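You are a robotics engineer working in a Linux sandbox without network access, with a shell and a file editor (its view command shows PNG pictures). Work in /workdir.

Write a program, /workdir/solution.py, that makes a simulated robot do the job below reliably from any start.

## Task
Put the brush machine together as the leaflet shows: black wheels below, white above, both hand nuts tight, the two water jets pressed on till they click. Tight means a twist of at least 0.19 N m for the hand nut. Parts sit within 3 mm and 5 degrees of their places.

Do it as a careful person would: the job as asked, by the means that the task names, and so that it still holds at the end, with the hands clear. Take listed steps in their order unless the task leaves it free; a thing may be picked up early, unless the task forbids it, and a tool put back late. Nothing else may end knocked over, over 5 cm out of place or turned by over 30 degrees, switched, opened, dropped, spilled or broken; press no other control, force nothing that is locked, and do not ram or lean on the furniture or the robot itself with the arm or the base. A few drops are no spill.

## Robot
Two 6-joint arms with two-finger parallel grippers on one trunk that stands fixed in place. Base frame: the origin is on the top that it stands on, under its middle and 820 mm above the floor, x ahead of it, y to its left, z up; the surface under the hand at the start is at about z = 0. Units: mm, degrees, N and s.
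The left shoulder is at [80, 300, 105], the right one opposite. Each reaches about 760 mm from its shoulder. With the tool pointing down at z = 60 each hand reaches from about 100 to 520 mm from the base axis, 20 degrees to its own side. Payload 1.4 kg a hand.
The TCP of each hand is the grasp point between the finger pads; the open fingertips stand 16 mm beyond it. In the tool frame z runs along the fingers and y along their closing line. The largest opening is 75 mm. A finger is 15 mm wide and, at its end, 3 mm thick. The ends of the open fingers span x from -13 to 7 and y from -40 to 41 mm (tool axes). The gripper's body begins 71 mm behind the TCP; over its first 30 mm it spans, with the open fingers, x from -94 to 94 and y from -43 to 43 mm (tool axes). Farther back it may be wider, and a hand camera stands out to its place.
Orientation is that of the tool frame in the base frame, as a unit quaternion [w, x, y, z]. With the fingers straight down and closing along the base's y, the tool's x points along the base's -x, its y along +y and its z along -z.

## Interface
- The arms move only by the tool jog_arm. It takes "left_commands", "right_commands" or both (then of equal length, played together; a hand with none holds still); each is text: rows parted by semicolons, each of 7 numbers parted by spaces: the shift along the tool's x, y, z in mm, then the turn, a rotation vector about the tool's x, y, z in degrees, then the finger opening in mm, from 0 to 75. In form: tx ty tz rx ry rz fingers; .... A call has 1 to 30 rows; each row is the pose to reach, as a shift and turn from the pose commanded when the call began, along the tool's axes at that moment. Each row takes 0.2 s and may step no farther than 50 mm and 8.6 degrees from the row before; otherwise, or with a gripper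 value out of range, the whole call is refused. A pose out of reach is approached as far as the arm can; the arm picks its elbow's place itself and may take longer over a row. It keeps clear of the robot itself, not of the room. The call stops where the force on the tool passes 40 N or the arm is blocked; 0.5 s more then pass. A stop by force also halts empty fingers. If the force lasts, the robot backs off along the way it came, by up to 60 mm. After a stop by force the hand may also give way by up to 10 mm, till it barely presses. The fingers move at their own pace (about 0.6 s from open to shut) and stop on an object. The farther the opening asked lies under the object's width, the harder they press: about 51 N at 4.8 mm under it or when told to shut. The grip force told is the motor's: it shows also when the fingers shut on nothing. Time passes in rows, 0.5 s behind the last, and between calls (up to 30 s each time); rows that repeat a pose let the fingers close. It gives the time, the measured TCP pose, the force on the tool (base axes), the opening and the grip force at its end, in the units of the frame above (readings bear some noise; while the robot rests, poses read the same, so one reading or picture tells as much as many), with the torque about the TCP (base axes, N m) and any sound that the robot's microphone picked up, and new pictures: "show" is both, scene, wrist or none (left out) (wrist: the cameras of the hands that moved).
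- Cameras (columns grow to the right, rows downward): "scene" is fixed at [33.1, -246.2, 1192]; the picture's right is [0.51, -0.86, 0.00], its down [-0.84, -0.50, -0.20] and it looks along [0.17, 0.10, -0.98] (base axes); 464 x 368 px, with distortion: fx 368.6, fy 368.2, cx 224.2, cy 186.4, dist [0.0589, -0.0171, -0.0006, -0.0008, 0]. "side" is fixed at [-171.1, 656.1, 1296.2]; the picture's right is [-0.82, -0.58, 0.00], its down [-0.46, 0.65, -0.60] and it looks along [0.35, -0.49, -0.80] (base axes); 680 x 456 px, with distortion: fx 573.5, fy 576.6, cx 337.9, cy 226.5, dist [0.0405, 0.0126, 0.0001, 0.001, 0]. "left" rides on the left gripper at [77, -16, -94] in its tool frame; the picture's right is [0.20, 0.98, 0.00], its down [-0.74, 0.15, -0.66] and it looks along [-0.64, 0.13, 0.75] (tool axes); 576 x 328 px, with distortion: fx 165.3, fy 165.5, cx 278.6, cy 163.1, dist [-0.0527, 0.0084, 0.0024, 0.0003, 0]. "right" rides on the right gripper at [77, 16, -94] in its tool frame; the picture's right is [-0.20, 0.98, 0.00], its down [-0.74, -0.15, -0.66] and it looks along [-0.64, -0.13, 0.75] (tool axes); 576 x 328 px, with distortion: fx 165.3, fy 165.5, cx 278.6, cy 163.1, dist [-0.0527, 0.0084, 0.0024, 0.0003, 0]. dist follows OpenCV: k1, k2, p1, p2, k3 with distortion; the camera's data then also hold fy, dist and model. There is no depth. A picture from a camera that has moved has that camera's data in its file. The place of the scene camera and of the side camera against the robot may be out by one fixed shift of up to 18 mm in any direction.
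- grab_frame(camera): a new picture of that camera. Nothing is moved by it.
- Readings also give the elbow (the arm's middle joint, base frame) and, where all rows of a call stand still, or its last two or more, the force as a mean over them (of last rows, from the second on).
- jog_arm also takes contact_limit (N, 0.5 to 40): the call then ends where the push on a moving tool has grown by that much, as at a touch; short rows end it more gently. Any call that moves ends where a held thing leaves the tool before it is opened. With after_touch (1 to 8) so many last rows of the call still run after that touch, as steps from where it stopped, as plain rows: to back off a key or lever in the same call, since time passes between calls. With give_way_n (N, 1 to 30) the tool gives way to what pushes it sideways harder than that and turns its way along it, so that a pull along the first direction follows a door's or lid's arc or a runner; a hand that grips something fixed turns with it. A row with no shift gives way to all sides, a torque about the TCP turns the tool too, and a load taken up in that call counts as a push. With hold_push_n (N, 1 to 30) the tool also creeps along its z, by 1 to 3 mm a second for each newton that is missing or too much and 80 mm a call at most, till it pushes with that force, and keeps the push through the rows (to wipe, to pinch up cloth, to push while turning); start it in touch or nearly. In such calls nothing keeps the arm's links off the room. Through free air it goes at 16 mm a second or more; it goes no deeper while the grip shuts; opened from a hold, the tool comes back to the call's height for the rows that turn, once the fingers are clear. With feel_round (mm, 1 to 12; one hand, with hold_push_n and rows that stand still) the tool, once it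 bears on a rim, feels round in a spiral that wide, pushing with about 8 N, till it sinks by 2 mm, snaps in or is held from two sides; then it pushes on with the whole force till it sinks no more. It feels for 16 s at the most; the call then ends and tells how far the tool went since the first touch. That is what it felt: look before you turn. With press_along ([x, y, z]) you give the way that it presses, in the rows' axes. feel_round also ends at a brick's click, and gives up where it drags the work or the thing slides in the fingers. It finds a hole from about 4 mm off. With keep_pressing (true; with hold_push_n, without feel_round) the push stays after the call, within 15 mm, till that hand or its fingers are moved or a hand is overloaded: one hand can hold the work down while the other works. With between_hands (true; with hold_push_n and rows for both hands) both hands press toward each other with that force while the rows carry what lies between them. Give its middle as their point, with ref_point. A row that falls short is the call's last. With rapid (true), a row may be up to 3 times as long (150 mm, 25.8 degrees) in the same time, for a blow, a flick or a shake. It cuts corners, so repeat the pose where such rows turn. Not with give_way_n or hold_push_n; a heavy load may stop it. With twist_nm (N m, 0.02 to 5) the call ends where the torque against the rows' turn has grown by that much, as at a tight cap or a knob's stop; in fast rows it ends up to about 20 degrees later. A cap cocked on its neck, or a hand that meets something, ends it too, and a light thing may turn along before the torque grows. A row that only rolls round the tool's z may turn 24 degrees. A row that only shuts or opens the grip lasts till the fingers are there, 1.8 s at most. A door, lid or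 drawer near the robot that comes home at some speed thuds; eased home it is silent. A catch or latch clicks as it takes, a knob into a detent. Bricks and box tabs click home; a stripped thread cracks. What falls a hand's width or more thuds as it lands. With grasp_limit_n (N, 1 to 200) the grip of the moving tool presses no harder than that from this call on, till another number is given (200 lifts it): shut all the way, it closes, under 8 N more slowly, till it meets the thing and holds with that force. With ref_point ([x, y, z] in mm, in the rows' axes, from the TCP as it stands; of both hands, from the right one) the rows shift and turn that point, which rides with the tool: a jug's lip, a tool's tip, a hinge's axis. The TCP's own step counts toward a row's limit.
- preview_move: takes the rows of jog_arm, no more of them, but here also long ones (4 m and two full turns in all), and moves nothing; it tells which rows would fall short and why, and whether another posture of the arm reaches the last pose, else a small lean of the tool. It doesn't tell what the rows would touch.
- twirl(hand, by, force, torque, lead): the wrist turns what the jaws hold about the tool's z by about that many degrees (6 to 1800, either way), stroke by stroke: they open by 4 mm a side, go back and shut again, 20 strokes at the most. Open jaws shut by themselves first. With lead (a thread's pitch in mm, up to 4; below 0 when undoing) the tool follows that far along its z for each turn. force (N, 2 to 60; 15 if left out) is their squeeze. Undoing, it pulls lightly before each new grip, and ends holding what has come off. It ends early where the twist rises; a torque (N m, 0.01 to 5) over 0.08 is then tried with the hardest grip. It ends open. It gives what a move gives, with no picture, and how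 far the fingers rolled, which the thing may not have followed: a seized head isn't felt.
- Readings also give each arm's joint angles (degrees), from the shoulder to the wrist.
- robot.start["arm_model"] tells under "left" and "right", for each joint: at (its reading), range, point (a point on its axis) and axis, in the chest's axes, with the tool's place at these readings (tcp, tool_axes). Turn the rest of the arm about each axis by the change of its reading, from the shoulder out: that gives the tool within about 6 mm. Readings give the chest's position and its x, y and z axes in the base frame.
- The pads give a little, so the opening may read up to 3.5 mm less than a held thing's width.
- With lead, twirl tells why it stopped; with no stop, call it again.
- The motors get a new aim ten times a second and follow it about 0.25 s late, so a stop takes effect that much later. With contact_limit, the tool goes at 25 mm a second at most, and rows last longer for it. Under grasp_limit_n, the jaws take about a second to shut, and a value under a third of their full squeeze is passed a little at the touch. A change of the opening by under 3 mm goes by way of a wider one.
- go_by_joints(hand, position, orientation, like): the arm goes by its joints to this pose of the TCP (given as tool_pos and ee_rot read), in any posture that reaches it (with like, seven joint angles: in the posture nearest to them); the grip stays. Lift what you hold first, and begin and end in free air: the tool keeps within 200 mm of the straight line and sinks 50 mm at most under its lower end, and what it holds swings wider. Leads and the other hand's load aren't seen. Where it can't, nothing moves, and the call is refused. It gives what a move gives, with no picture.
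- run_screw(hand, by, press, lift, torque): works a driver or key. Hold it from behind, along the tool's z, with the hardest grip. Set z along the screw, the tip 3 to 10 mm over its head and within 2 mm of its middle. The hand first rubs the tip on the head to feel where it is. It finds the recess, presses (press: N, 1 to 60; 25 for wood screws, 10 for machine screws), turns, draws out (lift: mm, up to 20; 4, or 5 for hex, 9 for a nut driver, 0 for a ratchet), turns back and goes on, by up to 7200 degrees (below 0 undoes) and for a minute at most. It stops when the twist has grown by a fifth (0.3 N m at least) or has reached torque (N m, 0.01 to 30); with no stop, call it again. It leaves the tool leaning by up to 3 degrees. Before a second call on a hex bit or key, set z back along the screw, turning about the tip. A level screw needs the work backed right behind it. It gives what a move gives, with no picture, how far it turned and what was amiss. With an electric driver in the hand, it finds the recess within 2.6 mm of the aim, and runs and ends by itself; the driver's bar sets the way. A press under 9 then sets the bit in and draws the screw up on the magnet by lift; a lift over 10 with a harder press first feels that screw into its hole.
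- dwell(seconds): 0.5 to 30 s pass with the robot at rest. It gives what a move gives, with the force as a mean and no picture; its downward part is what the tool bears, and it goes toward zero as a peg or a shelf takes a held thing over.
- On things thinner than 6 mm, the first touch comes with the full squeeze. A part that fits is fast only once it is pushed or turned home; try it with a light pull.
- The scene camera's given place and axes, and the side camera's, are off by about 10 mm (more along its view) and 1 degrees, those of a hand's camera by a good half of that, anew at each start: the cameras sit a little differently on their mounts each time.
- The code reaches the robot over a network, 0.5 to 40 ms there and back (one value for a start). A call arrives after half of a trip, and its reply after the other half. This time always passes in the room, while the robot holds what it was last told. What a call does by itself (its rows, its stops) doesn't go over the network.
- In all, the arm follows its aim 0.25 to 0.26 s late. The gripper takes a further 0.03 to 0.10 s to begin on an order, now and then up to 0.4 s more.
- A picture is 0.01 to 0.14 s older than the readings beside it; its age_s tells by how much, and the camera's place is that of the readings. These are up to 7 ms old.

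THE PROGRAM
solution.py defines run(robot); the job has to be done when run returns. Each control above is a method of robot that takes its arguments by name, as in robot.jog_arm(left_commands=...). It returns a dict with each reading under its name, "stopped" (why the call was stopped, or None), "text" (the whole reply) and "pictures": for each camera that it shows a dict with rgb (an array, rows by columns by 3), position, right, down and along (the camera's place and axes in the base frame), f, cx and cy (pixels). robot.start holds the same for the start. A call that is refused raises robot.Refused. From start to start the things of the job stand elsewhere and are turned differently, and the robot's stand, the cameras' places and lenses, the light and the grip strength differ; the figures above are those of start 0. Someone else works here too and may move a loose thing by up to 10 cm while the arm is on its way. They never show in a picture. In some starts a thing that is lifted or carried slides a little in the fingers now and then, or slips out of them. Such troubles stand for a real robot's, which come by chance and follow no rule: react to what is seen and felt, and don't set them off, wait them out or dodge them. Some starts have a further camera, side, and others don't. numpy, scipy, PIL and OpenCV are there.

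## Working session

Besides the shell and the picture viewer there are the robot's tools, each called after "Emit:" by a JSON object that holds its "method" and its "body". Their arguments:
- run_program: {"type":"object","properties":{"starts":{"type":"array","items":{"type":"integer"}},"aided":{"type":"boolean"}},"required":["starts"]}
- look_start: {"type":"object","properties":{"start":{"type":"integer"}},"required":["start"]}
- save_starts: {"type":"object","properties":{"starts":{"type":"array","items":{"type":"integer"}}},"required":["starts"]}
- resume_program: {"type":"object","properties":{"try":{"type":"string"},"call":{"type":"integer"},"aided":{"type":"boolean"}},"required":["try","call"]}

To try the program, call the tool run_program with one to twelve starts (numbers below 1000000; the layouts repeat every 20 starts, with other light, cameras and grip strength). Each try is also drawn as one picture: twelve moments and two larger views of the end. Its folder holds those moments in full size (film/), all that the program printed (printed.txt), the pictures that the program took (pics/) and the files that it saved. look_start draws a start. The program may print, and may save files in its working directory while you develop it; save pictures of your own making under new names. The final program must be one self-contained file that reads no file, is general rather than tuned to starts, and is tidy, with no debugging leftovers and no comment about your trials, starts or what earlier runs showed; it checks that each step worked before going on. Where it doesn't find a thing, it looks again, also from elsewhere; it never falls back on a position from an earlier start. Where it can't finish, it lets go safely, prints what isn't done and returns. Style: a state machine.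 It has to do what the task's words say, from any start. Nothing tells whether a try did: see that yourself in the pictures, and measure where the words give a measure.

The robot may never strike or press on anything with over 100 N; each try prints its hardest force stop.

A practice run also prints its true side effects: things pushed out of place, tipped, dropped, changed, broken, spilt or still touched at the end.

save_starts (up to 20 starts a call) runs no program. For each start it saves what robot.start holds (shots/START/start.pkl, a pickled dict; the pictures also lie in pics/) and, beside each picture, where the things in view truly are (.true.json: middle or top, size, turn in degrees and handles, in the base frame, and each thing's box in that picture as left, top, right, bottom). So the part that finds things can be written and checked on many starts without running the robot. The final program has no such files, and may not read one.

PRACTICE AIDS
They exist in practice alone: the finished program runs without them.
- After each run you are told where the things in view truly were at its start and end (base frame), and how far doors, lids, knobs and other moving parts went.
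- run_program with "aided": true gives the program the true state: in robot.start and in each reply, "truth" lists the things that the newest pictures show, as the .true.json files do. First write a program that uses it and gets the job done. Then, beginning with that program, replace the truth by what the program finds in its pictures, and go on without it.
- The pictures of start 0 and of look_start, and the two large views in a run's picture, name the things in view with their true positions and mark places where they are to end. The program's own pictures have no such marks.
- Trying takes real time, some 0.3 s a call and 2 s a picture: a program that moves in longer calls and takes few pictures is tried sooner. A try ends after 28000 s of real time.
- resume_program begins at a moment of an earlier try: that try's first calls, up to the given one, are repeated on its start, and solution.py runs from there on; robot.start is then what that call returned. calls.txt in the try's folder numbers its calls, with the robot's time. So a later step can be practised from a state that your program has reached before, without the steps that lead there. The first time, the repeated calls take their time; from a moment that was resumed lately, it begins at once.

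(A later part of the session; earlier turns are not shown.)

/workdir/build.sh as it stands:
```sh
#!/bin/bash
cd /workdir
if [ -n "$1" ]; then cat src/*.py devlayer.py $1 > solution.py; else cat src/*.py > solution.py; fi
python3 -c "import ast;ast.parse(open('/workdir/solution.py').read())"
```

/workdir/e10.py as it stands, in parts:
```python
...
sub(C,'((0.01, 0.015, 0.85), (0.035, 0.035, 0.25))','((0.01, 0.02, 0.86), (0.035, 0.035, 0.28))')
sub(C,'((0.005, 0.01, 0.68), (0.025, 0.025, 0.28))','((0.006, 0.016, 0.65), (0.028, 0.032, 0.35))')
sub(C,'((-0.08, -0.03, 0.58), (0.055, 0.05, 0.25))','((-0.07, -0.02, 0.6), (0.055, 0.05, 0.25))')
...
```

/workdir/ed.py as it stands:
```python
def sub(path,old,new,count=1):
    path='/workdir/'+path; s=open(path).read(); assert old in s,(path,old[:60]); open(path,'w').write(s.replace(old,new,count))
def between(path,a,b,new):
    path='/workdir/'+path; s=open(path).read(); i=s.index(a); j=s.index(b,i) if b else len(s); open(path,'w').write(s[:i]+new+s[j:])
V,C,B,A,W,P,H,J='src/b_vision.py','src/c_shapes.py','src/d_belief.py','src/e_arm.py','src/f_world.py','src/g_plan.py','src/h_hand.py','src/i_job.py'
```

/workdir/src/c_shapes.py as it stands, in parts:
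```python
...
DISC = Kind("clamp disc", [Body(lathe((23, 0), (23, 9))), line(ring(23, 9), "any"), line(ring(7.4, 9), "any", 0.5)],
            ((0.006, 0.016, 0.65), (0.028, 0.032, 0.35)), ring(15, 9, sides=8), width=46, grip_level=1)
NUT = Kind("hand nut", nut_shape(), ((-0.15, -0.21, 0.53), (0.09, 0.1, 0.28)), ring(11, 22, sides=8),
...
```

```bash
cd /workdir; cat src/h_hand.py src/g_plan.py
```

```text
# ---------------------------------------------------------------------------
# A hand at work. A seat is a part's pose in the machine's axes; heights are counted up from it.
# ---------------------------------------------------------------------------

STAGE = 12.0                 # mm of one go toward a contact; the soft joints keep the push of so much small
MOST_STROKES = 60
TIGHT = 0.55                 # N m as read, with the wrist's own friction


class Hand:
    def __init__(self, bench, arm):
        self.bench, self.arm = bench, arm
        self.watcher = None

    # Taking hold and letting go

    def gripping(self):
        return self.arm.held is not None and self.arm.width > self.arm.held.kind.width / 3

    def grip(self, part, grasp):
        bench, arm, kind = self.bench, self.arm, part.kind
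        hover = hover_height(kind)
        bench.travel(arm, self.above(part, grasp, hover + 6), kind.opening)
        arm.settle(self.above(part, grasp, hover), within=3, tries=2)
        part.loosen(resting(kind, 2, 0))
        if bench.look(arm, part)[1].get(part, 0) < 0.85 * SEEN:
            raise Lost(part, "is not where it was")
        for height in np.linspace(hover, 2, int(hover / 20) + 2)[1:]:
            arm.move(self.above(part, grasp, height), pace=5)
            self.check_depth(part, grasp, height + 12)
        if bench.look(arm)[1].get(part, 1) < 0.5 * SEEN:
            raise Lost(part, "is not between the fingers")
        arm.settle(self.above(part, grasp, 0), within=1.3)
        self.check_depth(part, grasp, 5)
        arm.fingers(0)
        if not -5 < arm.width - kind.width < 4:
            raise Lost(part, "is not between the closed fingers")
        part.hand_to(arm)
        arm.held = part
        part.pose = self.squared(part.pose, grasp)
        levered = abs(grasp[2, 1]) * kind.width / 2      # a hand that leans sideways tips the part up on one edge
        part.loosen((1.0, 0.3, 0.3 + levered, 0.3, 0.7, 1.0 if kind.symmetry else 0), arm.level())
        bench.look(arm)

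    @staticmethod
    def squared(placed, grasp):
        """A part's pose in the tool's axes once the closing pads have centred it and set it square."""
        across = grasp[:3, 1] * (1, 1, 0) / norm(grasp[:2, 1])
        point, across = apply(placed, grasp[:3, 3] - across * (across @ grasp[:3, 3])), placed[:3, :3] @ across
        return pose(point * (1, 0, 1), np.degrees(np.cross(across, (0, 1, 0)))) @ pose(-point) @ placed

    def check_depth(self, part, grasp, height):
        if self.arm.place()[2, 3] > self.above(part, grasp, height)[2, 3]:
            raise Trouble(f"the fingers do not get down to the {part.kind.name}")

    def risen(self, kind, placed, grasp, height):
        """The tool's pose that has a part, so grasped, this far over that pose, leaning as little as the reach asks."""
        shares = np.linspace(0, 1, 7 if kind is GUARD else 1)
        tools = [nudged(placed, lifting(kind, height, share)) @ grasp for share in shares]
        return next((tool for tool in tools[:-1] if self.arm.chain.leeway(self.arm.angles_for(tool)) > 3), tools[-1])

    def above(self, part, grasp, height):
        """The tool's pose this far over the grasp, level even if the part is not."""
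        tool = upright(yaw=yaw_of(part.place())) @ grasp
        tool[:3, 3] = apply(part.place(), grasp[:3, 3])
        return self.risen(part.kind, tool, pose(), height)

    def raised(self, placed, height):
        """The tool's pose that has the held part this far over that one."""
        return self.risen(self.arm.held.kind, placed, inverse(self.arm.held.pose), height)

    def lift(self):
        placed, top = self.arm.held.place(), 35
        if self.arm.held.kind is GUARD:
            placed, top = upright(placed[:3, 3], yaw_of(placed)), 50
        self.arm.follow(self.arm.way(self.raised(placed, height) for height in np.arange(8, top, 8)))

    def check_hold(self):
        """See that the held part is still in the fingers, and how it sits there."""
        part = self.arm.held
        if self.gripping():
            part.loosen((0.5, 0.1, 0.5, 0.1, 0.5, 0.1), self.arm.level())
            eyes = [self.watcher, self.arm] if self.watcher else [self.arm]
            support = [self.bench.look(eye)[1] for eye in eyes]
            if max((shares[part] for shares in support if part in shares), default=1) > 0.6 * SEEN:
                return support[-1]
        raise Trouble(f"the {part.kind.name} has slipped")

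    def let_go(self):
        part = self.arm.held
        part.hand_to(None)
        self.arm.held = None
        self.arm.fingers(part.kind.opening)
        return part

    def draw_back(self, kind):
        """Take the open fingers up and back from a part."""
        arm = self.arm
        arm.move(arm.eased(shifted(arm.place(), z=hover_height(kind) - 6)), pace=8)
        if kind is not GUARD:
            arm.move(arm.eased(shifted(arm.place(), *apply(upright(yaw=heading(arm.place())), (-30, 0, 8)))))

    def set_down(self, placed):
        arm, part = self.arm, self.arm.held
        self.bench.travel(arm, self.raised(placed, 45))
        self.check_hold()
        arm.settle(self.raised(placed, 30 if part.kind is GUARD else 9), within=2, tries=2)
        arm.move(self.raised(placed, -2.5), pace=3)
        self.let_go()
        part.restart(upright((*part.pose[:2, 3], placed[2, 3]), yaw_of(part.pose)), resting(part.kind, 3, 2))
        self.draw_back(part.kind)

    def unload(self):
        """Lower the held part onto whatever is under it, and let go."""
        arm = self.arm
        arm.synchronise()
        points, depth = apply(arm.place(), self.bench.bulk(arm)), 0
        while min(self.bench.clearance(points - (0, 0, depth)), points[:, 2].min() - depth - BOARD) > 1:
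            depth += 3
        with contextlib.suppress(Trouble):
            arm.move(arm.eased(shifted(arm.place(), z=-depth)), pace=8)
        self.draw_back(self.let_go().kind)

    # Fitting

    def over(self, seat, height):
        return self.raised(self.bench.machine.place() @ seat, height)

    def height(self, seat):
        return (inverse(self.bench.machine.place() @ seat) @ self.arm.held.place())[2, 3]

    def line_up(self, seat, height):
        """Hold the part still at this height, in line with its seat as the camera sees it."""
        for tolerance in (1.0, 1.1, 1.4, 1.4):
            self.arm.settle(self.over(seat, height), within=0.8, tries=2)
            self.check_hold()
            miss = gap(self.over(seat, height) @ self.arm.held.pose, self.arm.held.place())
            if norm(miss[:2]) < tolerance and abs(miss[2]) < 2.5:
                break

    def lower(self, seat, height, push=0.0):
        """Take the part toward this height, and tell how far above it it ends."""
        self.arm.move(self.over(seat, height), pace=3, push=push)
        return self.height(seat) - height

    def stir(self, seat, height, radius, push):
        """Circle with the part while bearing down toward this height, so that it finds its way."""
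        centre, shares = self.over(seat, height), np.arange(1, 25) / 24
        sizes = radius * np.minimum(np.minimum(3 * shares, 1), 6 * (1 - shares))
        circle = zip(sizes * np.cos(6 * np.pi * shares), sizes * np.sin(6 * np.pi * shares))
        self.arm.follow(self.arm.way(shifted(centre, x, y) for x, y in circle), push=push)
        self.lower(seat, self.height(seat))

    def check_guide(self, seat):
        """Refuse to go on with a part that has been turned aside, or is deeper than its seat."""
        part = self.arm.held
        miss = gap(part.place(), self.bench.machine.place() @ seat)
        if part.kind.aside(miss) > 7 or miss[2] < -4.5:
            raise Trouble(f"the {part.kind.name} has missed its guide")

    def sink(self, seat, end):
        """Lower the part to this height, stage by stage, and stir it free where it catches."""
        radii = [2, 3.5, 2, 5, 3.5]
        while self.height(seat) > end + (2 if len(radii) > 3 else 3.5):
            goal = max(self.height(seat) - STAGE, end - 1)
            if self.lower(seat, goal) > 3 and self.lower(seat, goal, push=2) > 3:
                self.lower(seat, self.height(seat))
                self.check_hold()
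                self.check_guide(seat)
                if not radii:
                    raise Trouble(f"the {self.arm.held.kind.name} does not go down")
                if self.height(seat) > end + 2:
                    radius = radii.pop(0)
                    self.stir(seat, self.height(seat) - 0.5, radius, 2 + radius)

    def withdraw(self, seat, height):
        """Take the part back up to this height. Tells whether it came."""
        while self.height(seat) < height - 5:
            start = self.height(seat)
            for pull in (0, 4, 8):
                self.lower(seat, min(start + STAGE, height), -pull)
                if self.height(seat) > start + 3:
                    break
            else:
                self.lower(seat, self.height(seat))
                return False
        return True

    def press(self, seat):
        """Press a jet on till it clicks: straight down at first, then circling, each time from a little higher."""
        presses = [(7, 0), (11, 0), (9, 1.5), (13, 2.5), (17, 1.5), (11, 4)]
        while "snap" not in self.arm.heard:
            if not presses:
                raise Trouble("the water jet does not click on")
            push, radius = presses.pop(0)
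            self.check_guide(seat)
            if radius:
                self.lower(seat, 4)
                self.stir(seat, -1.5, radius, push)
            else:
                self.lower(seat, self.height(seat) - 1, push)
        self.lower(seat, self.height(seat) + 0.5)

    # Screwing. The nut counts as a part of the machine, and the hand goes by the shaft.

    def twist(self):
        """The torque against a clockwise turn."""
        return self.arm.reply[f"{self.arm.side}_wrist_torque"][2]

    def swing(self, nut, grasp, first, last, pace, sink=0.0, **options):
        """Turn the hand about the shaft, from the first yaw on the machine to the last."""
        yaws = np.linspace(first, last, int(np.ceil(abs(last - first) / pace)) + 1)[1:]
        frame, centre = self.bench.machine.place(), nut.pose[:3, 3] - (0, 0, sink)
        self.arm.follow(self.arm.way(frame @ upright(centre, yaw) @ grasp for yaw in yaws), **options)

    def hand_yaw(self, grasp):
        return yaw_of(inverse(self.bench.machine.place()) @ self.arm.place() @ inverse(grasp))

    def screw(self, step, first, last):
        """Turn the held nut down, stroke by stroke, till it is tight. Tells the twist; the fingers end open."""
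        bench, arm, nut = self.bench, self.arm, self.arm.held
        grasp, heights = inverse(nut.pose), []
        yaw = first + wrap(self.hand_yaw(grasp) - first)
        on_shaft = shifted(upright(step.seat, yaw), z=self.height(pose(step.seat)))
        nut.restart(on_shaft, resting(NUT, 0.3, 1), bench.machine)
        arm.held = None
        for _ in range(MOST_STROKES):
            heights.append(nut.pose[2, 3] - step.seat[2])
            if heights[-1] < -4 or (len(heights) > 16 and heights[-16] - heights[-1] < 1):
                break
            pace = 7 if heights[-1] > 2 else 3.5
            self.swing(nut, grasp, yaw, min(last, yaw - 1), pace, sink=0.5, push=3.5, twist_nm=0.7 * TIGHT)
            tight = arm.stopped and wrap(self.hand_yaw(grasp) - last) > 12 and self.tighten(nut, grasp)
            twist, turned = self.twist(), wrap(self.hand_yaw(grasp) - yaw)
            yaw += turned
            self.swing(nut, grasp, yaw, yaw - 0.1, 7)
            arm.fingers(NUT.opening + 4)
            nut.pose = upright(nut.pose[:3, 3] + (0, 0, turned / 360 * THREAD_PITCH), yaw_of(nut.pose) + turned)
            nut.loosen((0, 0, 0.5, 0, 0, 5))
            if tight:
                return twist
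            arm.synchronise()
            next_grip = min(first + 16 - (first + 16 - yaw_of(nut.pose)) % NUT.symmetry, first)
            self.swing(nut, grasp, yaw, next_grip + 0.1, 7)
            yaw = next_grip
            bench.look(arm, nut)
            arm.fingers(0)
            if not -5 < arm.width - NUT.width < 5:
                raise Lost(nut, "is not on its shaft")
        raise Trouble("the hand nut does not run down its thread")

    def tighten(self, nut, grasp):
        """Turn on in small steps, reading the twist at rest. Tells whether the nut stands the full twist."""
        yaws = self.hand_yaw(grasp) - np.arange(0, 16, 1.5)
        for start, end in itertools.pairwise(yaws):
            self.swing(nut, grasp, start, end, 2, push=1)
            if self.twist() > TIGHT:
                return True
        return False


# ---------------------------------------------------------------------------
# The leaflet, and the choice of arm and grasp for each of its steps
# ---------------------------------------------------------------------------

# A step: the part's seat on the machine and, counted up from there, the height at which the part
# meets what guides it and the height down to which it goes without force.
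Step = namedtuple("Step", "kind seat mouth end")
Plan = namedtuple("Plan", "part arm grasp direct")
RELAY_COST = 25
STOPOVERS = [(x, 222) for x in (-130, -90, -50, 10, 70)]     # in the machine's axes


def leaflet():
    steps = [Step(PAN, (0, 0, 0), SHAFT_TOP, 0), Step(SOLE, (0, 0, PAN_FLOOR), FENCE_TOP - PAN_FLOOR, 1.5)]
    steps += [Step(JET, (NIPPLE_X, side * NIPPLE_Y, NIPPLE_FOOT), NIPPLE_TOP - NIPPLE_FOOT, 4) for side in (1, -1)]
    level = COLLAR_TOP
    for kind, height in ((BLACK_WHEEL, 34), (SPACER, 14), (WHITE_WHEEL, 34), (DISC, 9), (NUT, 22)):
        steps += [Step(kind, (0, side * SHAFT_Y, level), SHAFT_TOP - level, 10 * (kind is NUT)) for side in (1, -1)]
        level += height
    return steps + [Step(GUARD, (POST_X, 0, 0), POST_TOP, 0)]


def lifting(kind, height, share=1.0):
    """The step that lifts a part. The guard may also lean toward the robot as it rises, for the wrist to follow."""
    return np.array([0, 0, height, 0, -share * np.clip(5 + height / 7, 0, 13) * (kind is GUARD), 0])


def hover_height(kind):
    """How far over their grasp the fingertips clear the part."""
    return kind.height - kind.grip_level + 16


class Planner:
    def __init__(self, bench):
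        self.bench = bench
        self.failed = []        # tool poses at which a grasp came to nothing

    def best_of(self, arm, tools, bulk, lifts, ignored=()):
        """The cost and the best of the tool poses that is clear of things, and in reach after each of the lifts."""
        options = [(abs(wrap(heading(tool) - arm.bearing(tool[:3, 3]))) / 15, tool) for tool in tools]
        best = np.inf, None
        for cost, tool in sorted(options, key=lambda option: option[0]):
            if cost >= min(best[0], 8.5):
                break
            postures = [arm.angles_for(nudged(tool, lift)) for lift in lifts]
            leeway = min(map(arm.chain.leeway, postures))
            if leeway > 2:
                room = self.bench.hand_clearance(bulk, tool, ignored)
                stretch = max(abs(angles[2] - 100) - 45 for angles in postures)
                cost += max(12 - room, 0) + 20 * max(2 - room, 0) + 0.5 * max(12 - leeway, 0) + 0.6 * max(stretch, 0)
                cost += 15 * sum(norm(gap(tool, other)) < 12 for other in self.failed)
                if room > -3 and cost < best[0]:
                    best = cost, tool
        return best

    def grasp_for(self, arm, part, pitch, along=0.0, roll=0.0, placed=None):
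        """The cost and the tool's pose in the part's axes of the best way to take it, where it is or at that pose."""
        kind, placed = part.kind, part.place() if placed is None else placed
        if kind is GUARD:
            grasps = [upright(yaw=yaw) @ leaning((-85, 0, kind.grip_level), 0, pitch) @ pose(-TOE) for yaw in (90, -90)]
        else:
            tips = pose(turn=(roll, 0, 0)) @ leaning((along - 3.5, 0, kind.grip_level + abs(roll) / 5), 0, pitch)
            grasps = [upright(yaw=yaw) @ tips @ pose(-HEEL) for yaw in np.arange(0, 360, kind.symmetry or 15)]
        hand = self.bench.bulk(arm, kind.opening)
        bulk, lifts = hand[hand[:, 2] < -20] if part.parent else hand, [lifting(kind, height) for height in (0, 45)]
        cost, tool = self.best_of(arm, [placed @ grasp for grasp in grasps], bulk, lifts, [part])
        return cost, None if tool is None else inverse(placed) @ tool

    def landing_for(self, arm, kind, grasp, placed, rise):
        """The cost and the part's pose of the best way to put it, so grasped, in this place."""
        tools = [placed @ upright(yaw=yaw) @ grasp for yaw in np.arange(0, 360, kind.symmetry or 10)]
        hand = self.bench.bulk(arm, kind.opening, laden=False)
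        cost, tool = self.best_of(arm, tools, hand[hand[:, 2] < -20], [lifting(kind, height) for height in (0, rise)])
        return cost, None if tool is None else tool @ inverse(grasp)

    def seat_for(self, arm, step, grasp):
        return self.landing_for(arm, step.kind, grasp, self.bench.machine.place() @ pose(step.seat), step.mouth + 15)

    def stopover_for(self, arm, part, grasp):
        """The best free place on the bare table for the part, so grasped, to wait for the right arm; or None."""
        bench, kind = self.bench, part.kind
        best = np.inf, None
        for x, y in STOPOVERS:
            spot = upright((*apply(bench.machine.place(), (x, y, 0))[:2], TABLE), 90)
            if bench.clearance(apply(spot, kind.points), [part]) > 15:
                cost, placed = self.landing_for(arm, kind, grasp, spot, 40)
                if cost < best[0]:
                    cost += 2 * self.grasp_for(bench.right, part, kind.pitches[0], placed=placed)[0]
                    cost += (30 - bench.clearance(apply(spot, 1.5 * kind.points), [part])) / 10
                    best = min(best, (cost, placed), key=lambda option: option[0])
        return best[1]

    def stroke_for(self, arm, step, grasp):
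        """The first and the last yaw on the machine of the longest clockwise stroke with a nut so grasped."""
        bench, runs = self.bench, [[]]
        hand = bench.bulk(arm, NUT.width + 20, laden=False)
        for yaw in np.arange(130, -131, -5) - heading(grasp):
            tool = bench.machine.place() @ upright(step.seat, yaw) @ grasp
            if (min(arm.chain.leeway(arm.angles_for(shifted(tool, z=rise))) for rise in (0, step.end + 2)) > 3
                    and bench.clearance(apply(tool, hand[hand[:, 2] < -20])) > 6):
                runs[-1].append(yaw)
            else:
                runs.append([])
        run = max(runs, key=len)
        if len(run) < 16:
            raise Trouble("there is no room to turn the hand nut")
        spare = max(len(run) - 25, 0) // 2
        return run[spare], run[-1 - spare]

    def direct_plans(self, step, parts):
        """Costs and plans in which one arm takes a part and mounts it."""
        left, right = self.bench.left, self.bench.right
        arms = [right] if step.kind in (NUT, GUARD) else [right, left]
        for part, arm, (rank, pitch) in itertools.product(parts, arms, enumerate(step.kind.pitches)):
            cost, grasp = self.grasp_for(arm, part, pitch)
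            if grasp is not None:
                cost += rank + 5 * (arm is left) + (0 if part.parent else self.seat_for(arm, step, grasp)[0])
                yield cost, Plan(part, arm, grasp, True)

    def relay_plan(self, parts):
        """The cost and the best plan in which an arm takes a part, in any way, and stands it at a stopover."""
        options, kind, arms = [], parts[0].kind, (self.bench.left, self.bench.right)
        ways = grid(range(2, 47, 4), span(16 * (kind.symmetry == 180), 16), span(16 * (kind is SOLE), 8))
        for part, arm, (pitch, along, roll) in itertools.product(parts, arms, ways):
            cost, grasp = self.grasp_for(arm, part, pitch, along, roll)
            if grasp is not None and not part.parent:
                cost += abs(pitch - 15) / 6 + abs(along) / 4 + abs(roll) / 3
                options.append((cost, Plan(part, arm, grasp, False)))
        return next(((cost, plan) for cost, plan in sorted(options, key=lambda option: option[0])
                     if self.stopover_for(plan.arm, plan.part, plan.grasp) is not None), (np.inf, None))

    def plan(self, step, parts, relays):
        """Which part to take for the step, and how. A stopover is made less readily the more there have been."""
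        cost, plan = min(self.direct_plans(step, parts), key=lambda option: option[0], default=(np.inf, None))
        extra = RELAY_COST * (1 + 2 * relays)
        if cost > extra and step.kind is not GUARD:
            relay_cost, relay = self.relay_plan(parts)
            if relay_cost + extra < cost:
                return relay
        if cost == np.inf:
            raise Lost(parts[0], "cannot be taken from where it seems to be")
        return plan
```

```bash
cd /workdir; export OMP_NUM_THREADS=1; python3 - <<'E'
from ed import *
sub(C,'((0.006, 0.016, 0.65), (0.028, 0.032, 0.35))','((0.005, 0.01, 0.68), (0.025, 0.025, 0.28))')
E
(timeout 500 python3 sb.py 0 2 > tmp/sb0.txt 2>&1 &) ; timeout 500 python3 sb.py 1 2 > tmp/sb1.txt 2>&1; sleep 15; cat tmp/sb0.txt tmp/sb1.txt | sort
```

```text
010_start20 pan:1 sole:2 jet:0,0 black:0,0 spacer:0,0 white:3,3 disc:2,2 nut:2,2 guard:4 8s
010_start21 pan:1 sole:2 jet:0,0 black:0,0 spacer:0,0 white:2,3 disc:2,2 nut:2,2 guard:4 8s
010_start22 pan:1 sole:2 jet:0,0 black:0,0 spacer:0,0 white:3,3 disc:2,2 nut:2,2 guard:4 8s
010_start23 pan:0 sole:2 jet:0,0 black:0,0 spacer:0,0 white:3,3 disc:2MISS nut:2,2 guard:4 7s
010_start24 pan:1 sole:2 jet:0,0 black:0,0 spacer:0,0 white:2,2 disc:2,2 nut:2,2 guard:4 8s
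010_start25 pan:1 sole:2 jet:0,0 black:0,0 spacer:0,0 white:2,3 disc:2,2 nut:2,2 guard:4 8s
010_start28 pan:1 sole:2 jet:0,0 black:0,0 spacer:0,0 white:3,3 disc:2,2 nut:2,2 guard:4 8s
010_start29 pan:1 sole:2 jet:0,0 black:0,0 spacer:0,0 white:2,3 disc:2,3 nut:2,2 guard:4 9s
010_start30 pan:1 sole:2 jet:0,0 black:0,0 spacer:0,0 white:3,3 disc:2,2 nut:2,2 guard:4 8s
010_start34 pan:1 sole:2 jet:0,0 black:0,0 spacer:0,0 white:2,3 disc:2,2 nut:2,2 guard:4 9s
010_start41 pan:1 sole:2 jet:0,0 black:0,0 spacer:0,0 white:2,3 disc:2,2 nut:2,2 guard:4 9s
011_start40 pan:1 sole:2 jet:0,0 black:0,0 spacer:0,0 white:3,3 disc:2,2 nut:2,2 guard:4 9s
011_start42 pan:1 sole:2 jet:0,0 black:0,0 spacer:0,0 white:3,3 disc:2,2 nut:2,2 guard:4 9s
011_start43 pan:0 sole:2 jet:0,0 black:0,0 spacer:0,0 white:2,3 disc:2,2 nut:2,2 guard:4 8s
011_start44 pan:1 sole:2 jet:0,0 black:0,0 spacer:0,0 white:3,3 disc:2,2 nut:2,2 guard:4 9s
011_start45 pan:1 sole:2 jet:0,0 black:0,0 spacer:0,0 white:3,3 disc:2,2 nut:2,2 guard:4 9s
011_start48 pan:1 sole:2 jet:0,0 black:0,0 spacer:0,0 white:3,3 disc:2,2 nut:2,2 guard:4 9s
011_start49 pan:0 sole:2 jet:0,0 black:0,0 spacer:0,0 white:3,3 disc:2,2 nut:2,2 guard:4 8s
011_start50 pan:MISS sole:2 jet:0,0 black:0,0 spacer:0,0 white:2,3 disc:2,3 nut:2,2 guard:4 13s
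011_start54 pan:1 sole:2 jet:0,0 black:0,0 spacer:0,0 white:3,3 disc:2,4 nut:2,2 guard:4 9s
011_start61 pan:1 sole:2 jet:0,0 black:0,0(FALSE [351. 410.]) spacer:0,0 white:3,3 disc:2,2 nut:2,2 guard:4 9s
011_start62 pan:0 sole:2 jet:0,0 black:0,0 spacer:0,0 white:3,3 disc:2,2 nut:2,2 guard:4 8s
012_start60 pan:1 sole:2 jet:0,0 black:0,0 spacer:0,0 white:3,3 disc:2,2 nut:2,2 guard:4 9s
012_start63 pan:0 sole:2 jet:0,0 black:0,0 spacer:0,0 white:2,3 disc:2,2 nut:2,2 guard:4 8s
012_start64 pan:0 sole:2 jet:0,0 black:0,0 spacer:0,0 white:3,3 disc:2,3 nut:2,2 guard:4 7s
012_start65 pan:1 sole:2 jet:0,0 black:0,0 spacer:0,0 white:2,3 disc:2,2 nut:2,2 guard:4 8s
012_start68 pan:1 sole:2 jet:0,0 black:0,0 spacer:0,0 white:2,3 disc:2,2 nut:2,2 guard:4 8s
012_start69 pan:0 sole:2 jet:0,0 black:0,0 spacer:0,0 white:2,3 disc:2,2 nut:2,2 guard:4 7s
012_start70 pan:1 sole:2 jet:0,0 black:0,0 spacer:0,0 white:3,3 disc:2,2 nut:2,2 guard:4 8s
012_start74 pan:1 sole:2 jet:0,0 black:0,0 spacer:0,0 white:2,3 disc:2,2 nut:2,2 guard:4 8s
012_start81 pan:1 sole:2 jet:0,0 black:0,0(FALSE [354. 411.]) spacer:0,0 white:3,3 disc:2,2 nut:2,2 guard:4 9s
012_start82 pan:1 sole:2 jet:0,0 black:0,0 spacer:0,0 white:3,3 disc:2,2 nut:2,2 guard:4 8s
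012_start94 pan:1 sole:2 jet:0,0 black:0,0 spacer:0,0 white:3,3 disc:2,2 nut:2,2 guard:4 8s
014_start0 pan:1 sole:2 jet:0,0 black:0,0 spacer:0,0 white:2,3 disc:2,2 nut:2,2 guard:4 9s
014_start11 pan:1 sole:2 jet:0,0 black:0,0 spacer:0,0 white:2,3 disc:2,2 nut:2,2 guard:4 8s
014_start13 pan:0 sole:2 jet:0,0 black:0,0 spacer:0,0 white:3,3 disc:2,2 nut:2,2 guard:4 7s
014_start15 pan:1 sole:2 jet:0,0 black:0,0 spacer:0,0 white:2,3 disc:2,2 nut:2,2 guard:4 8s
014_start3 pan:0 sole:2 jet:0,0 black:0,0 spacer:0,0 white:2,3 disc:2,2 nut:2,2 guard:3 7s
```

```bash
cd /workdir; cat src/a_head.py src/d_belief.py src/e_arm.py
```

```text
"""Puts the brush machine together in the order of its leaflet.

The hand cameras find the machine and its parts by fitting their outlines, and the same pictures teach
a filter where the soft arms truly are. A state machine (Job) takes each part, lines it up, lowers,
presses or screws it home, looks whether it sits, and goes round again after a trouble.
"""
import contextlib
import itertools
from collections import namedtuple
from enum import Enum, auto
from functools import cached_property, lru_cache

import cv2
import numpy as np
from scipy.linalg import block_diag
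from scipy.spatial import ConvexHull
from scipy.spatial.transform import Rotation

# ---------------------------------------------------------------------------
# Poses (4 x 4 matrices; mm and degrees)
# ---------------------------------------------------------------------------


def pose(shift=(0, 0, 0), turn=(0, 0, 0)):
    """The pose with this origin, turned by this rotation vector."""
    matrix = np.eye(4)
    matrix[:3, :3] = cv2.Rodrigues(np.radians(np.array(turn, float)))[0]
    matrix[:3, 3] = shift
    return matrix


def inverse(matrix):
    result = np.eye(4)
    result[:3, :3] = matrix[:3, :3].T
    result[:3, 3] = -matrix[:3, :3].T @ matrix[:3, 3]
    return result


def apply(matrix, points):
    return np.asarray(points, float) @ matrix[:3, :3].T + matrix[:3, 3]


def from_axes(origin, axes):
    matrix = pose(origin)
    matrix[:3, :3] = Rotation.from_matrix(np.array(axes, float).T).as_matrix()
    return matrix


def turn_of(matrix):
    return np.degrees(cv2.Rodrigues(np.ascontiguousarray(matrix[:3, :3]))[0][:, 0])


def yaw_of(matrix):
    return np.degrees(np.arctan2(matrix[1, 0] - matrix[0, 1], matrix[0, 0] + matrix[1, 1]))


def tilt_of(matrix):
    return np.degrees(np.arccos(np.clip(matrix[2, 2], -1, 1)))


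def upright(position=(0, 0, 0), yaw=0.0):
    return pose(position, (0, 0, yaw))


def leaning(position, yaw, pitch):
    """A tool pose that closes level, its fingers swung from straight down toward the yaw by the pitch."""
    return upright(position, yaw) @ pose(turn=(0, 180 - pitch, 0))


def heading(tool):
    """The yaw of a tool pose, as leaning counts it."""
    return yaw_of(tool @ pose(turn=(0, 180, 0)))


def nudged(matrix, step):
    """The pose shifted by step[:3] and turned about its origin by step[3:], in the outer axes."""
    result = pose(turn=step[3:6]) @ matrix
    result[:3, 3] = matrix[:3, 3] + step[:3]
    return result


def shifted(matrix, x=0.0, y=0.0, z=0.0):
    return pose((x, y, z)) @ matrix


def gap(target, source):
    """The step that nudges source onto target."""
    return np.concatenate([target[:3, 3] - source[:3, 3], turn_of(target @ inverse(source))])


def lever(offset):
    """Turns a small step about one point into the same step about a point at this offset from it."""
    x, y, z = np.radians(offset)
    matrix = np.eye(6)
    matrix[:3, 3:] = ((0, z, -y), (-z, 0, x), (y, -x, 0))
    return matrix


def step_axes(matrix):
    """Turns a step given in the pose's own axes into the outer axes."""
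    return np.kron(np.eye(2), matrix[:3, :3])


def norm(vector):
    return float(np.linalg.norm(vector))


def wrap(angle, period=360.0):
    return (angle + period / 2) % period - period / 2


def spread(*sigmas):
    return np.diag(np.square(np.array(sigmas, float)))


def grid(*axes):
    return np.stack(np.meshgrid(*axes, indexing="ij"), -1).reshape(-1, len(axes)).astype(float)


def span(half, step):
    return np.arange(-int(half / step), int(half / step) + 1) * float(step)


# ---------------------------------------------------------------------------
# Belief: one Kalman filter over the arms' errors and the places of cameras and things
# ---------------------------------------------------------------------------


class Belief:
    def __init__(self):
        self.covariance = np.zeros((0, 0))
        self.members = []

    def enrol(self, member, covariance):
        self.members.append(member)
        self.covariance = block_diag(self.covariance, covariance)
        return slice(len(self.covariance) - len(covariance), len(self.covariance))

    def blank(self):
        return np.zeros((6, len(self.covariance)))

    def carry(self, slot, rows, noise):
        """The slot's errors become these sums of the present errors, plus noise of this covariance."""
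        change = np.eye(len(self.covariance))
        change[slot] = rows
        self.covariance = change @ self.covariance @ change.T
        self.covariance[slot, slot] += noise

    def expected(self, rows, noise):
        return rows @ self.covariance @ rows.T + noise

    def learn(self, rows, expected, found, left=None):
        """Take in that rows @ errors, expected within one covariance, was found with the other one left."""
        gain = np.linalg.solve(expected, rows @ self.covariance).T
        step = gain @ found
        for member in self.members:
            member.correct(step[member.slot])
        if left is not None:
            self.covariance -= gain @ (expected - left) @ gain.T
            self.covariance = (self.covariance + self.covariance.T) / 2


class Thing:
    """Something with a pose in its parent's axes: those of an arm's tool, the machine or, with none, the room."""

    def __init__(self, belief, kind, pose, sigmas, parent=None):
        self.belief, self.kind, self.pose, self.parent = belief, kind, pose, parent
        self.slot = belief.enrol(self, spread(*sigmas))

    def correct(self, step):
        self.pose = nudged(self.pose, step)

    def place(self):
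        return self.parent.place() @ self.pose if self.parent else self.pose

    def rows(self):
        """How the errors of the belief step this thing, in the room's axes."""
        rows = self.belief.blank()
        rows[:, self.slot] = np.eye(6)
        if self.parent:
            frame = self.parent.place()
            rows = step_axes(frame) @ rows + lever(frame[:3, :3] @ self.pose[:3, 3]) @ self.parent.rows()
        return rows

    def seen_from(self, other):
        """Its pose and rows in the other's axes."""
        mine, frame = self.place(), other.place()
        rows = self.rows() - lever(mine[:3, 3] - frame[:3, 3]) @ other.rows()
        return inverse(frame) @ mine, step_axes(frame).T @ rows

    def hand_to(self, parent):
        self.pose, rows = self.seen_from(parent) if parent else (self.place(), self.rows())
        self.parent = parent
        self.belief.carry(self.slot, rows, 0)

    def play(self, sigmas, axes=None):
        """The covariance of a move by about so much along and about its own axes, or others given in the parent's."""
        axes = self.pose if axes is None else axes
        steps = lever(self.pose[:3, 3] - axes[:3, 3]) @ step_axes(axes)
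        return steps @ spread(*sigmas) @ steps.T

    def loosen(self, sigmas, axes=None):
        self.belief.covariance[self.slot, self.slot] += self.play(sigmas, axes)

    def restart(self, pose, sigmas, parent=None):
        self.pose, self.parent = pose, parent
        self.belief.carry(self.slot, 0, spread(*sigmas))


# ---------------------------------------------------------------------------
# An arm: where it truly is, and how to move it in spite of its soft, sticky joints
# ---------------------------------------------------------------------------

FRICTION = np.array([0.45, 0.68, 0.9, 1.0, 0.68, 0.67])   # degrees that a moving joint trails its aim
STIFFNESS = np.array([80, 80, 80, 10, 10, 10])            # N m per radian
SWAY = np.repeat([1.5, -1.35, 1.2, -1.05, 0.9, -0.75, 0.6], 2)
AHEAD = np.array([0, 25, 76, 79, 90, 0])                  # the tool pointing down, in front of the shoulder
STRAIGHTEST_ELBOW = 36.0                                  # a straighter arm is hard to place
ROW_MM, ROW_DEGREES, CALL_ROWS = 45.0, 7.5, 30

# The hand's camera and the corners of its body, in tool axes, and how far each keeps from the upper arm.
HAND_CORNERS = np.vstack([(77, 0, -94), grid((-90, 5), both(45), (-100, -65))])
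HAND_ROOM = np.array([97] + [64] * 8)

# An arm's errors, as (mean, sigma): joint offsets, sag, the tool's seat, the stand, link lengths, gear play,
# and a drift for what these leave over, which fades as the arm moves on.
ARM_ERRORS = np.array(
    [(0, 0.4)] * 3 + [(0, 3.0)] * 2 + [(0, 4.0)]
    + [(0.06, 0.06)] * 2 + [(0.35, 0.6)] * 2
    + [(3.8, 2.8), (0, 2.8), (-1.5, 2.8)] + [(0, 0.3)] * 3
    + [(0, 4.0)] * 3 + [(0, 0.8), (-1.1, 0.8), (0, 0.8)]
    + [(0, 0.5)] * 3
    + [(0.14, 0.08)] + [(0, 0.08)] * 3 + [(0.08, 0.08)] * 2
    + [(0, 0.7)] * 3 + [(0, 0.15)] * 3)
OFFSETS, STAND, DRIFT = slice(0, 6), slice(16, 19), slice(-6, None)


class Trouble(Exception):
    """A step did not go as it should."""


class Lost(Trouble):
    """A thing is not where it was thought to be."""

    def __init__(self, thing, words):
        super().__init__(f"the {thing.kind.name} {words}")
        self.thing = thing


class Chain:
    """The six turning joints of an arm, as the robot describes them."""

    def __init__(self, start, side):
        model = start["arm_model"][side]
        chest = from_axes(start["chest position"], start["chest axes"])
        self.turning = [n for n, (low, high) in enumerate(model["range"]) if high > low]
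        self.rest, self.limits, points, axes = (np.array(model[key], float)[self.turning]
                                                for key in ("at", "range", "point", "axis"))
        self.points = apply(chest, points)
        self.axes = axes @ chest[:3, :3].T / np.linalg.norm(axes, axis=1, keepdims=True)
        self.tool = chest @ from_axes(model["tcp"], model["tool_axes"])

    def frames(self, angles):
        """The tool's pose, and a point and the direction of each joint's axis."""
        turned, points, axes = np.eye(4), np.zeros((6, 3)), np.zeros((6, 3))
        for n, (point, axis, angle) in enumerate(zip(self.points, self.axes, angles - self.rest)):
            points[n], axes[n] = apply(turned, point), turned[:3, :3] @ axis
            joint = pose(turn=axis * angle)
            joint[:3, 3] = point - joint[:3, :3] @ point
            turned = turned @ joint
        return turned @ self.tool, points, axes

    def forward(self, angles):
        return self.frames(angles)[0]

    def jacobian(self, angles):
        tool, points, axes = self.frames(angles)
        return np.vstack([np.radians(np.cross(axes, tool[:3, 3] - points)).T, axes.T])

    def solve(self, goal, angles, model=None):
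        """The angles, from these on, at which the model of the arm has the tool at the goal; or None."""
        weights = np.array([1, 1, 1, 3.5, 3.5, 3.5])
        for _ in range(25):
            miss = gap(goal, (model or self.forward)(angles)) * weights
            if norm(miss) < 0.03:
                return angles
            slope = self.jacobian(angles) * weights[:, None]
            step = np.linalg.solve(slope.T @ slope + 0.005 * np.eye(6), slope.T @ miss)
            angles = angles + step * min(1, 25 / np.abs(step).max())
        return None

    def refined(self, angles, tool):
        """The joints' coarse readings, brought into line with the finer reading of the tool's pose."""
        weights = np.array([1, 1, 1, 1.5, 1.5, 1.5])
        slope = self.jacobian(angles) * weights[:, None]
        miss = gap(tool, self.forward(angles)) * weights
        return angles + np.linalg.solve(slope.T @ slope + np.eye(6), slope.T @ miss)

    def leeway(self, angles):
        """Degrees to the nearest joint limit, or to where the hand would meet the upper arm."""
        if angles is None:
            return -90.0
        tool, points, _ = self.frames(angles)
        corners, upper = apply(tool, HAND_CORNERS) - points[1], points[2] - points[1]
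        apart = np.linalg.norm(corners - np.outer(np.clip(corners @ upper / (upper @ upper), 0, 1), upper), axis=1)
        return min(*(angles - self.limits[:, 0]), *(self.limits[:, 1] - angles), *(apart - HAND_ROOM) / 2,
                   angles[2] - STRAIGHTEST_ELBOW)


class Arm:
    def __init__(self, robot, side, belief):
        self.robot, self.side, self.belief = robot, side, belief
        self.chain = Chain(robot.start, side)
        self.stand = self.chain.points[0] * (1, 1, 0)
        self.rest_pose = leaning((330, 1.4 * self.stand[1], 240), 0, 35)
        self.errors = ARM_ERRORS[:, 0].copy()
        self.slot = belief.enrol(self, self.first_doubt())
        self.droop = np.array([0, 0.12, 0.15, 0, 0, 0])
        self.heard, self.in_step = "", False
        self.opening, self.held, self.angles, self.aim = FULL_OPENING, None, self.chain.rest, self.chain.rest
        self.take_reading(robot.start)
        self.aim, self.commanded = self.angles, self.chain.forward(self.angles)
        self.stated_mount = inverse(self.commanded) @ View(robot.start["pictures"][side]).stated
        self.camera = Thing(belief, None, self.stated_mount, (5, 3, 5, 0.5, 0.5, 0.5), self)

    # Where it is

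    def first_doubt(self):
        """The errors' covariance. The joint offsets turn the hand, but hardly shift it in front of the shoulder."""
        mix = np.diag(ARM_ERRORS[:, 1])
        mix[STAND, OFFSETS] = -self.chain.jacobian(AHEAD)[:3] * ARM_ERRORS[OFFSETS, 1]
        return mix @ mix.T

    def take_reading(self, reply):
        w, x, y, z = reply[f"{self.side}_ee_rot"]
        measured = pose(reply[f"{self.side}_tool_pos"], Rotation.from_quat([x, y, z, w]).as_rotvec(degrees=True))
        self.take_pose(measured, np.array(reply[f"{self.side}_joint angles"], float)[self.chain.turning])
        self.width = reply[f"{self.side}_grip_width"]
        self.listen(reply)
        self.stopped = reply.get("stopped") or next((key for key in reply if "out of reach" in key), None)
        self.reply = reply

    def listen(self, reply):
        self.heard += str(reply.get("heard") or "")

    def take_pose(self, measured, rough):
        angles = self.chain.refined(rough, measured)
        kept = np.exp(-(norm(angles - self.angles) + 0.3) / 12)
        drift = slice(self.slot.stop - 6, self.slot.stop)
        rows = self.belief.blank()
        rows[:, drift] = kept * np.eye(6)
        self.belief.carry(drift, rows, (1 - kept ** 2) * spread(*ARM_ERRORS[DRIFT, 1]))
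        self.errors[DRIFT] *= kept
        self.angles = angles

    def error_slopes(self, angles, trailing):
        """The tool's pose with the joint offsets alone, and how each of the arm's errors steps it."""
        tool, points, axes = self.chain.frames(angles + self.errors[OFFSETS])
        joints = np.vstack([np.radians(np.cross(axes, tool[:3, 3] - points)).T, axes.T])
        masses = np.array([0, 1.4, 1.0, 0.45, 0, 0.7])
        centres = np.vstack([points[0], (points[1:3] + points[2:4]) / 2, points[[4, 4]], points[5] + 45 * tool[:3, 2]])
        arms = np.triu(np.ones((6, 6)))[..., None] * (centres - points[:, None]) * masses[:, None]
        load = (np.cross(arms.sum(1), (0, 0, -0.0098)) * axes).sum(1)
        links = np.diff(points[1:5], axis=0)
        lengths = np.vstack([links.T / np.linalg.norm(links, axis=1), np.zeros((3, 3))])
        return tool, np.hstack([joints, (joints * load)[:, 1:5], step_axes(tool), lever(tool[:3, 3] - self.stand),
                                lengths, joints * np.tanh(3 * trailing), np.eye(6)])

    def place(self, angles=None):
        """The tool's true pose as far as it is known: now, or at rest at other angles."""
        trailing = self.angles - self.aim - self.droop if angles is None else 0
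        tool, slopes = self.error_slopes(self.angles if angles is None else angles, trailing)
        return nudged(tool, slopes[:, 6:] @ self.errors[6:])

    def rows(self):
        rows = self.belief.blank()
        rows[:, self.slot] = self.error_slopes(self.angles, self.angles - self.aim - self.droop)[1]
        return rows

    def correct(self, step):
        self.errors += step

    def bodies(self):
        """The hand as (shape, pose) pairs in tool axes."""
        return [(FINGERS[side], pose((0, side * self.width / 2, 0))) for side in FINGERS] + [(PALM, pose())]

    def level(self):
        """Axes at the TCP, given in the tool's, whose y is the closing line and whose z points up."""
        up = self.place()[2]
        return pose(turn=(0, np.degrees(np.arctan2(up[0], up[2])), 0))

    # What it reaches

    def bearing(self, position):
        return np.degrees(np.arctan2(*(position[:2] - self.stand[:2])[::-1]))

    def angles_for(self, goal, near=None):
        if near is None:
            bearing, (base, roll) = self.bearing(goal[:3, 3]), np.sign(self.chain.axes[[0, 5], 2])
            near = np.array([base * bearing, 25, 85, 50, 90, roll * np.clip(wrap(heading(goal) - bearing), -90, 90)])
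        return self.chain.solve(goal, near, self.place)

    def eased(self, tool):
        """A nearby pose as it is, or leaning about the TCP as little as the arm's reach asks."""
        leans = sorted(grid(span(12, 3), span(12, 3)), key=norm)
        tools = (nudged(tool, (0, 0, 0, *lean, 0)) for lean in leans)
        return next((leant for leant in tools if self.chain.leeway(self.angles_for(leant, self.angles)) > 0), tool)

    def way(self, goals):
        """The angles that lead through these nearby poses."""
        path = [self.angles]
        for goal in goals:
            path.append(self.angles_for(goal, path[-1]))
            if self.chain.leeway(path[-1]) < min(-1, self.chain.leeway(self.angles)):
                raise Trouble(f"the {self.side} arm cannot reach")
        return path[1:]

    # Moving

    def command(self, aims, opening=None, **options):
        """Send these joint aims, row by row. Tells whether all of them were played."""
        self.opening = self.opening if opening is None else opening
        targets, last = [], self.aim
        for aim in np.clip(aims, *self.chain.limits.T):
            way = gap(self.chain.forward(aim), self.chain.forward(last))
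            count = int(max(norm(way[:3]) / ROW_MM, norm(way[3:]) / ROW_DEGREES) * 1.05) + 1
            targets += list(np.linspace(last, aim, count + 1)[1:])
            last = aim
        for first in range(0, len(targets), CALL_ROWS):
            batch = targets[first:first + CALL_ROWS]
            steps = [inverse(self.commanded) @ self.chain.forward(aim) for aim in batch]
            rows = "; ".join(" ".join(f"{value:.3f}" for value in (*step[:3, 3], *turn_of(step), self.opening))
                             for step in steps)
            self.take_reading(self.robot.jog_arm(**{f"{self.side}_commands": rows}, **options))
            self.aim = self.angles if self.stopped else batch[-1]
            self.commanded = self.chain.forward(self.aim)
            if self.stopped:
                self.in_step = False
                return False
        return True

    def follow(self, path, opening=None, push=0.0, sway=False, **limits):
        """Move through these angles, leading each joint by its friction, by the load and by a downward push.

        Swaying at the end, ever less and the joints against each other, leaves each at rest on its aim.
        """
        lift = np.degrees(0.001) * ((self.held.kind.weight if self.held else 0) - push)
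        aims, last, lead = [], self.angles, np.zeros(6)
        for angles in path:
            step, last = angles - last, angles
            lead = np.clip(lead + step / 0.15, -1, 1)
            jacobian = self.chain.jacobian(angles)
            rest = angles - self.droop + np.degrees(jacobian[2] * lift / STIFFNESS)
            aims.append(rest + FRICTION * lead)
        aims += aims[-1:] * (1 if np.abs(step).max() < 1.5 else 2)
        if sway:
            signs = min(grid(*[(1, -1)] * 6), key=lambda signs: norm(jacobian[:3] @ (signs * FRICTION)))
            aims += [rest + signs * FRICTION * share for share in (*SWAY, 0)]
        if not self.command(aims, opening, **limits) and not (limits and "torque" in self.stopped):
            raise Trouble(f"the {self.side} arm was stopped: {self.stopped}")

    def move(self, goal, pace=25.0, **options):
        """Go straight to the goal, at about so many mm a row. Tells the angles aimed at."""
        start = self.place(self.angles)
        step = gap(goal, start)
        count = int(max(norm(step[:3]) / pace, norm(step[3:]) / 5)) + 1
        path = self.way(nudged(start, step * (n + 1) / count) for n in range(count))
        self.follow(path, **options)
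        return path[-1]

    def settle(self, goal, within=1.0, tries=3):
        """Come to rest at the goal, in free air, and learn how far the joints hang off their aims there."""
        for _ in range(tries):
            self.synchronise()
            angles = self.move(goal, pace=8, sway=True)
            miss = self.angles - angles
            if np.abs(miss).max() > 1.5:
                self.in_step = False
            else:
                self.droop = np.clip(self.droop + miss * np.where(np.abs(miss) > 0.35, 0.8, 0.5), -FRICTION, FRICTION)
            if norm(gap(goal, self.place())[:3]) < within:
                break

    def fingers(self, opening):
        self.command([self.aim] * 2, opening)

    def synchronise(self):
        """Make certain, if there is any doubt, what pose the robot counts the next rows from."""
        if self.in_step:
            return
        goal, like = self.chain.forward(self.angles), np.zeros(len(self.reply[f"{self.side}_joint angles"]))
        like[self.chain.turning] = self.angles
        x, y, z, w = Rotation.from_matrix(goal[:3, :3]).as_quat().tolist()
        self.aim, self.commanded, self.in_step = self.angles, goal, True
        with contextlib.suppress(self.robot.Refused):
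            self.take_reading(self.robot.go_by_joints(hand=self.side, position=goal[:3, 3].tolist(),
                                                      orientation=[w, x, y, z], like=like.tolist()))
```

```bash
cd /workdir; export OMP_NUM_THREADS=1; cat fake.py | head -80; cat full.py; ./build.sh full.py; (timeout 550 python3 fake.py 0 > tmp/f0.txt 2>&1 &); timeout 550 python3 fake.py 2 -7 > tmp/f2.txt 2>&1; sleep 5; tail -15 tmp/f0.txt tmp/f2.txt
```

```text
"""A crude stand-in for the robot: perfect joints, pictures from nowhere. Only for catching slips in the code."""
import sys, pickle, numpy as np
from tools import load, truth
src=open('/workdir/solution.py').read(); G={}; exec(compile(src,'/workdir/solution.py','exec'),G); globals().update(G)
class Fake:
    class Refused(Exception): pass
    def __init__(s,n):
        s.start=load(n); s.last={k:v for k,v in s.start.items() if k not in('pictures','arm_model')}; s.ch={h:Chain(s.start,h) for h in('left','right')}
        s.q={h:s.ch[h].rest.copy() for h in s.ch}; s.cmd={h:s.ch[h].forward(s.q[h]) for h in s.ch}
        s.M={h:inverse(s.cmd[h])@View(s.start['pictures'][h]).stated for h in s.ch}; s.job=None
    def put(s,h,T):
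        q=s.ch[h].solve(T,s.q[h]); assert q is not None
        if s.ch[h].leeway(q)<-1.5: print('LIMIT',q)
        a=getattr(JOB[0].bench,h) if JOB else None
        if a and a.held: q=q-np.degrees(s.ch[h].jacobian(q).T@np.array([0,0,a.held.kind.weight*np.degrees(.001),0,0,0])/STIFFNESS)
        q=np.clip(s.q[h],q-FRICTION*1.05,q+FRICTION*.95); T=s.ch[h].forward(q)
        s.q[h]=q; x,y,z,w=Rotation.from_matrix(T[:3,:3]).as_quat()
        s.last.update({h+'_tool_pos':T[:3,3].tolist(),h+'_ee_rot':[w,x,y,z],h+'_joint angles':np.insert(q,2,0).tolist()}); s.last['clock']+=.2
    def jog_arm(s,**k):
        for h in s.ch:
            if h+'_commands' in k:
                rows=np.array([r.split() for r in k[h+'_commands'].split(';')],float); assert len(rows)<=30
                d=np.diff(np.vstack([np.zeros(7),rows]),axis=0); assert np.linalg.norm(d[:,:3],axis=1).max()<50 and np.linalg.norm(d[:,3:6],axis=1).max()<8.6,d
                hit='twist_nm' in k and JOB[0].plan.part.pose[2,3]<111.3
                if hit: rows=rows[:5]
                for r in rows: T=s.cmd[h]@pose(r[:3],r[3:6]); s.put(h,T)
                s.cmd[h]=T; s.last[h+'_grip_width']=max(r[6],s.width)
        s.last['clock']+=.5; s.last['heard']='snap' if JOB[0].to_do and JOB[0].step.kind is JET else ''; s.last['right_wrist_torque']=[0,0,2.5]; s.last['stopped']='torque' if hit else None; return dict(s.last)
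    width=0
    def go_by_joints(s,hand,position,orientation,like):
        w,x,y,z=orientation; s.cmd[hand]=pose(position,Rotation.from_quat([x,y,z,w]).as_rotvec(degrees=True)); s.put(hand,s.cmd[hand]); return dict(s.last)
    def grab_frame(s,camera):
        p=dict(s.start['pictures'][camera])
        if camera in s.ch: T=s.ch[camera].forward(s.q[camera])@s.M[camera]; p.update(position=T[:3,3],right=T[:3,0],down=T[:3,1],along=T[:3,2])
        return dict(pictures={camera:p},stopped=None,text='')
n=int(sys.argv[1]); R=Fake(n); R.start['truth']=truth(n)
JOB=[]; ji=Job.__init__
def ini(j,*a): ji(j,*a); JOB.append(j)
Job.__init__=ini
def look(b,arm,lead=None,view=None):
    return view or b.picture(arm),{t:1 for t in b.things}
def find_machine(b,arm,view):
    x=[x for x in truth(n) if NAMES[x['name']] is MACHINE][0]
    b.machine=b.add(MACHINE,upright((*x['centre'][:2],82),wrap(x['yaw']+90,180)),[1]*6)
    if len(sys.argv)>2:
        for a in (b.left,b.right): a.errors[3]=float(sys.argv[2])
    return True
Bench.find_machine=find_machine
def find(b,arm,view,kind,*a,**k):
    T=[x for x in truth(n) if NAMES[x['name']] is kind]; i=len(b.of_kind(kind))
    if i<len(T): x=T[i]; return b.add(kind,upright((*x['centre'][:2],12),x['yaw']+(0 if kind is NUT else 90)),resting(kind,2))
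Bench.look=look; Bench.find=find; Bench.calibrate_camera=lambda b,a:None
pk=Hand.grip
def pick(j,part,*a): R.width=part.kind.width-1; return pk(j,part,*a)
Hand.grip=pick
import os; os.chdir('/workdir/tmp'); run(R)
def dev_run(robot):
    Job(robot).run()tail: option used in invalid context -- 1
```

```bash
cd /workdir; for f in tmp/f0.txt tmp/f2.txt; do echo == $f; wc -l $f; head -n 14 $f | cut -c1-200; tail -n 6 $f | cut -c1-200; done
```

```text
== tmp/f0.txt
5 tmp/f0.txt
130 233 The water jet has clicked on.
153 277 The water jet has clicked on.
575 1022 The hand nut is tight: the wrist reads 2.50 N m.
712 1292 The hand nut is tight: the wrist reads 2.50 N m.
755 1373 The brush machine is together.
130 233 The water jet has clicked on.
153 277 The water jet has clicked on.
575 1022 The hand nut is tight: the wrist reads 2.50 N m.
712 1292 The hand nut is tight: the wrist reads 2.50 N m.
755 1373 The brush machine is together.
== tmp/f2.txt
5 tmp/f2.txt
131 234 The water jet has clicked on.
153 276 The water jet has clicked on.
568 1002 The hand nut is tight: the wrist reads 2.50 N m.
735 1291 The hand nut is tight: the wrist reads 2.50 N m.
778 1372 The brush machine is together.
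131 234 The water jet has clicked on.
153 276 The water jet has clicked on.
568 1002 The hand nut is tight: the wrist reads 2.50 N m.
735 1291 The hand nut is tight: the wrist reads 2.50 N m.
778 1372 The brush machine is together.
```

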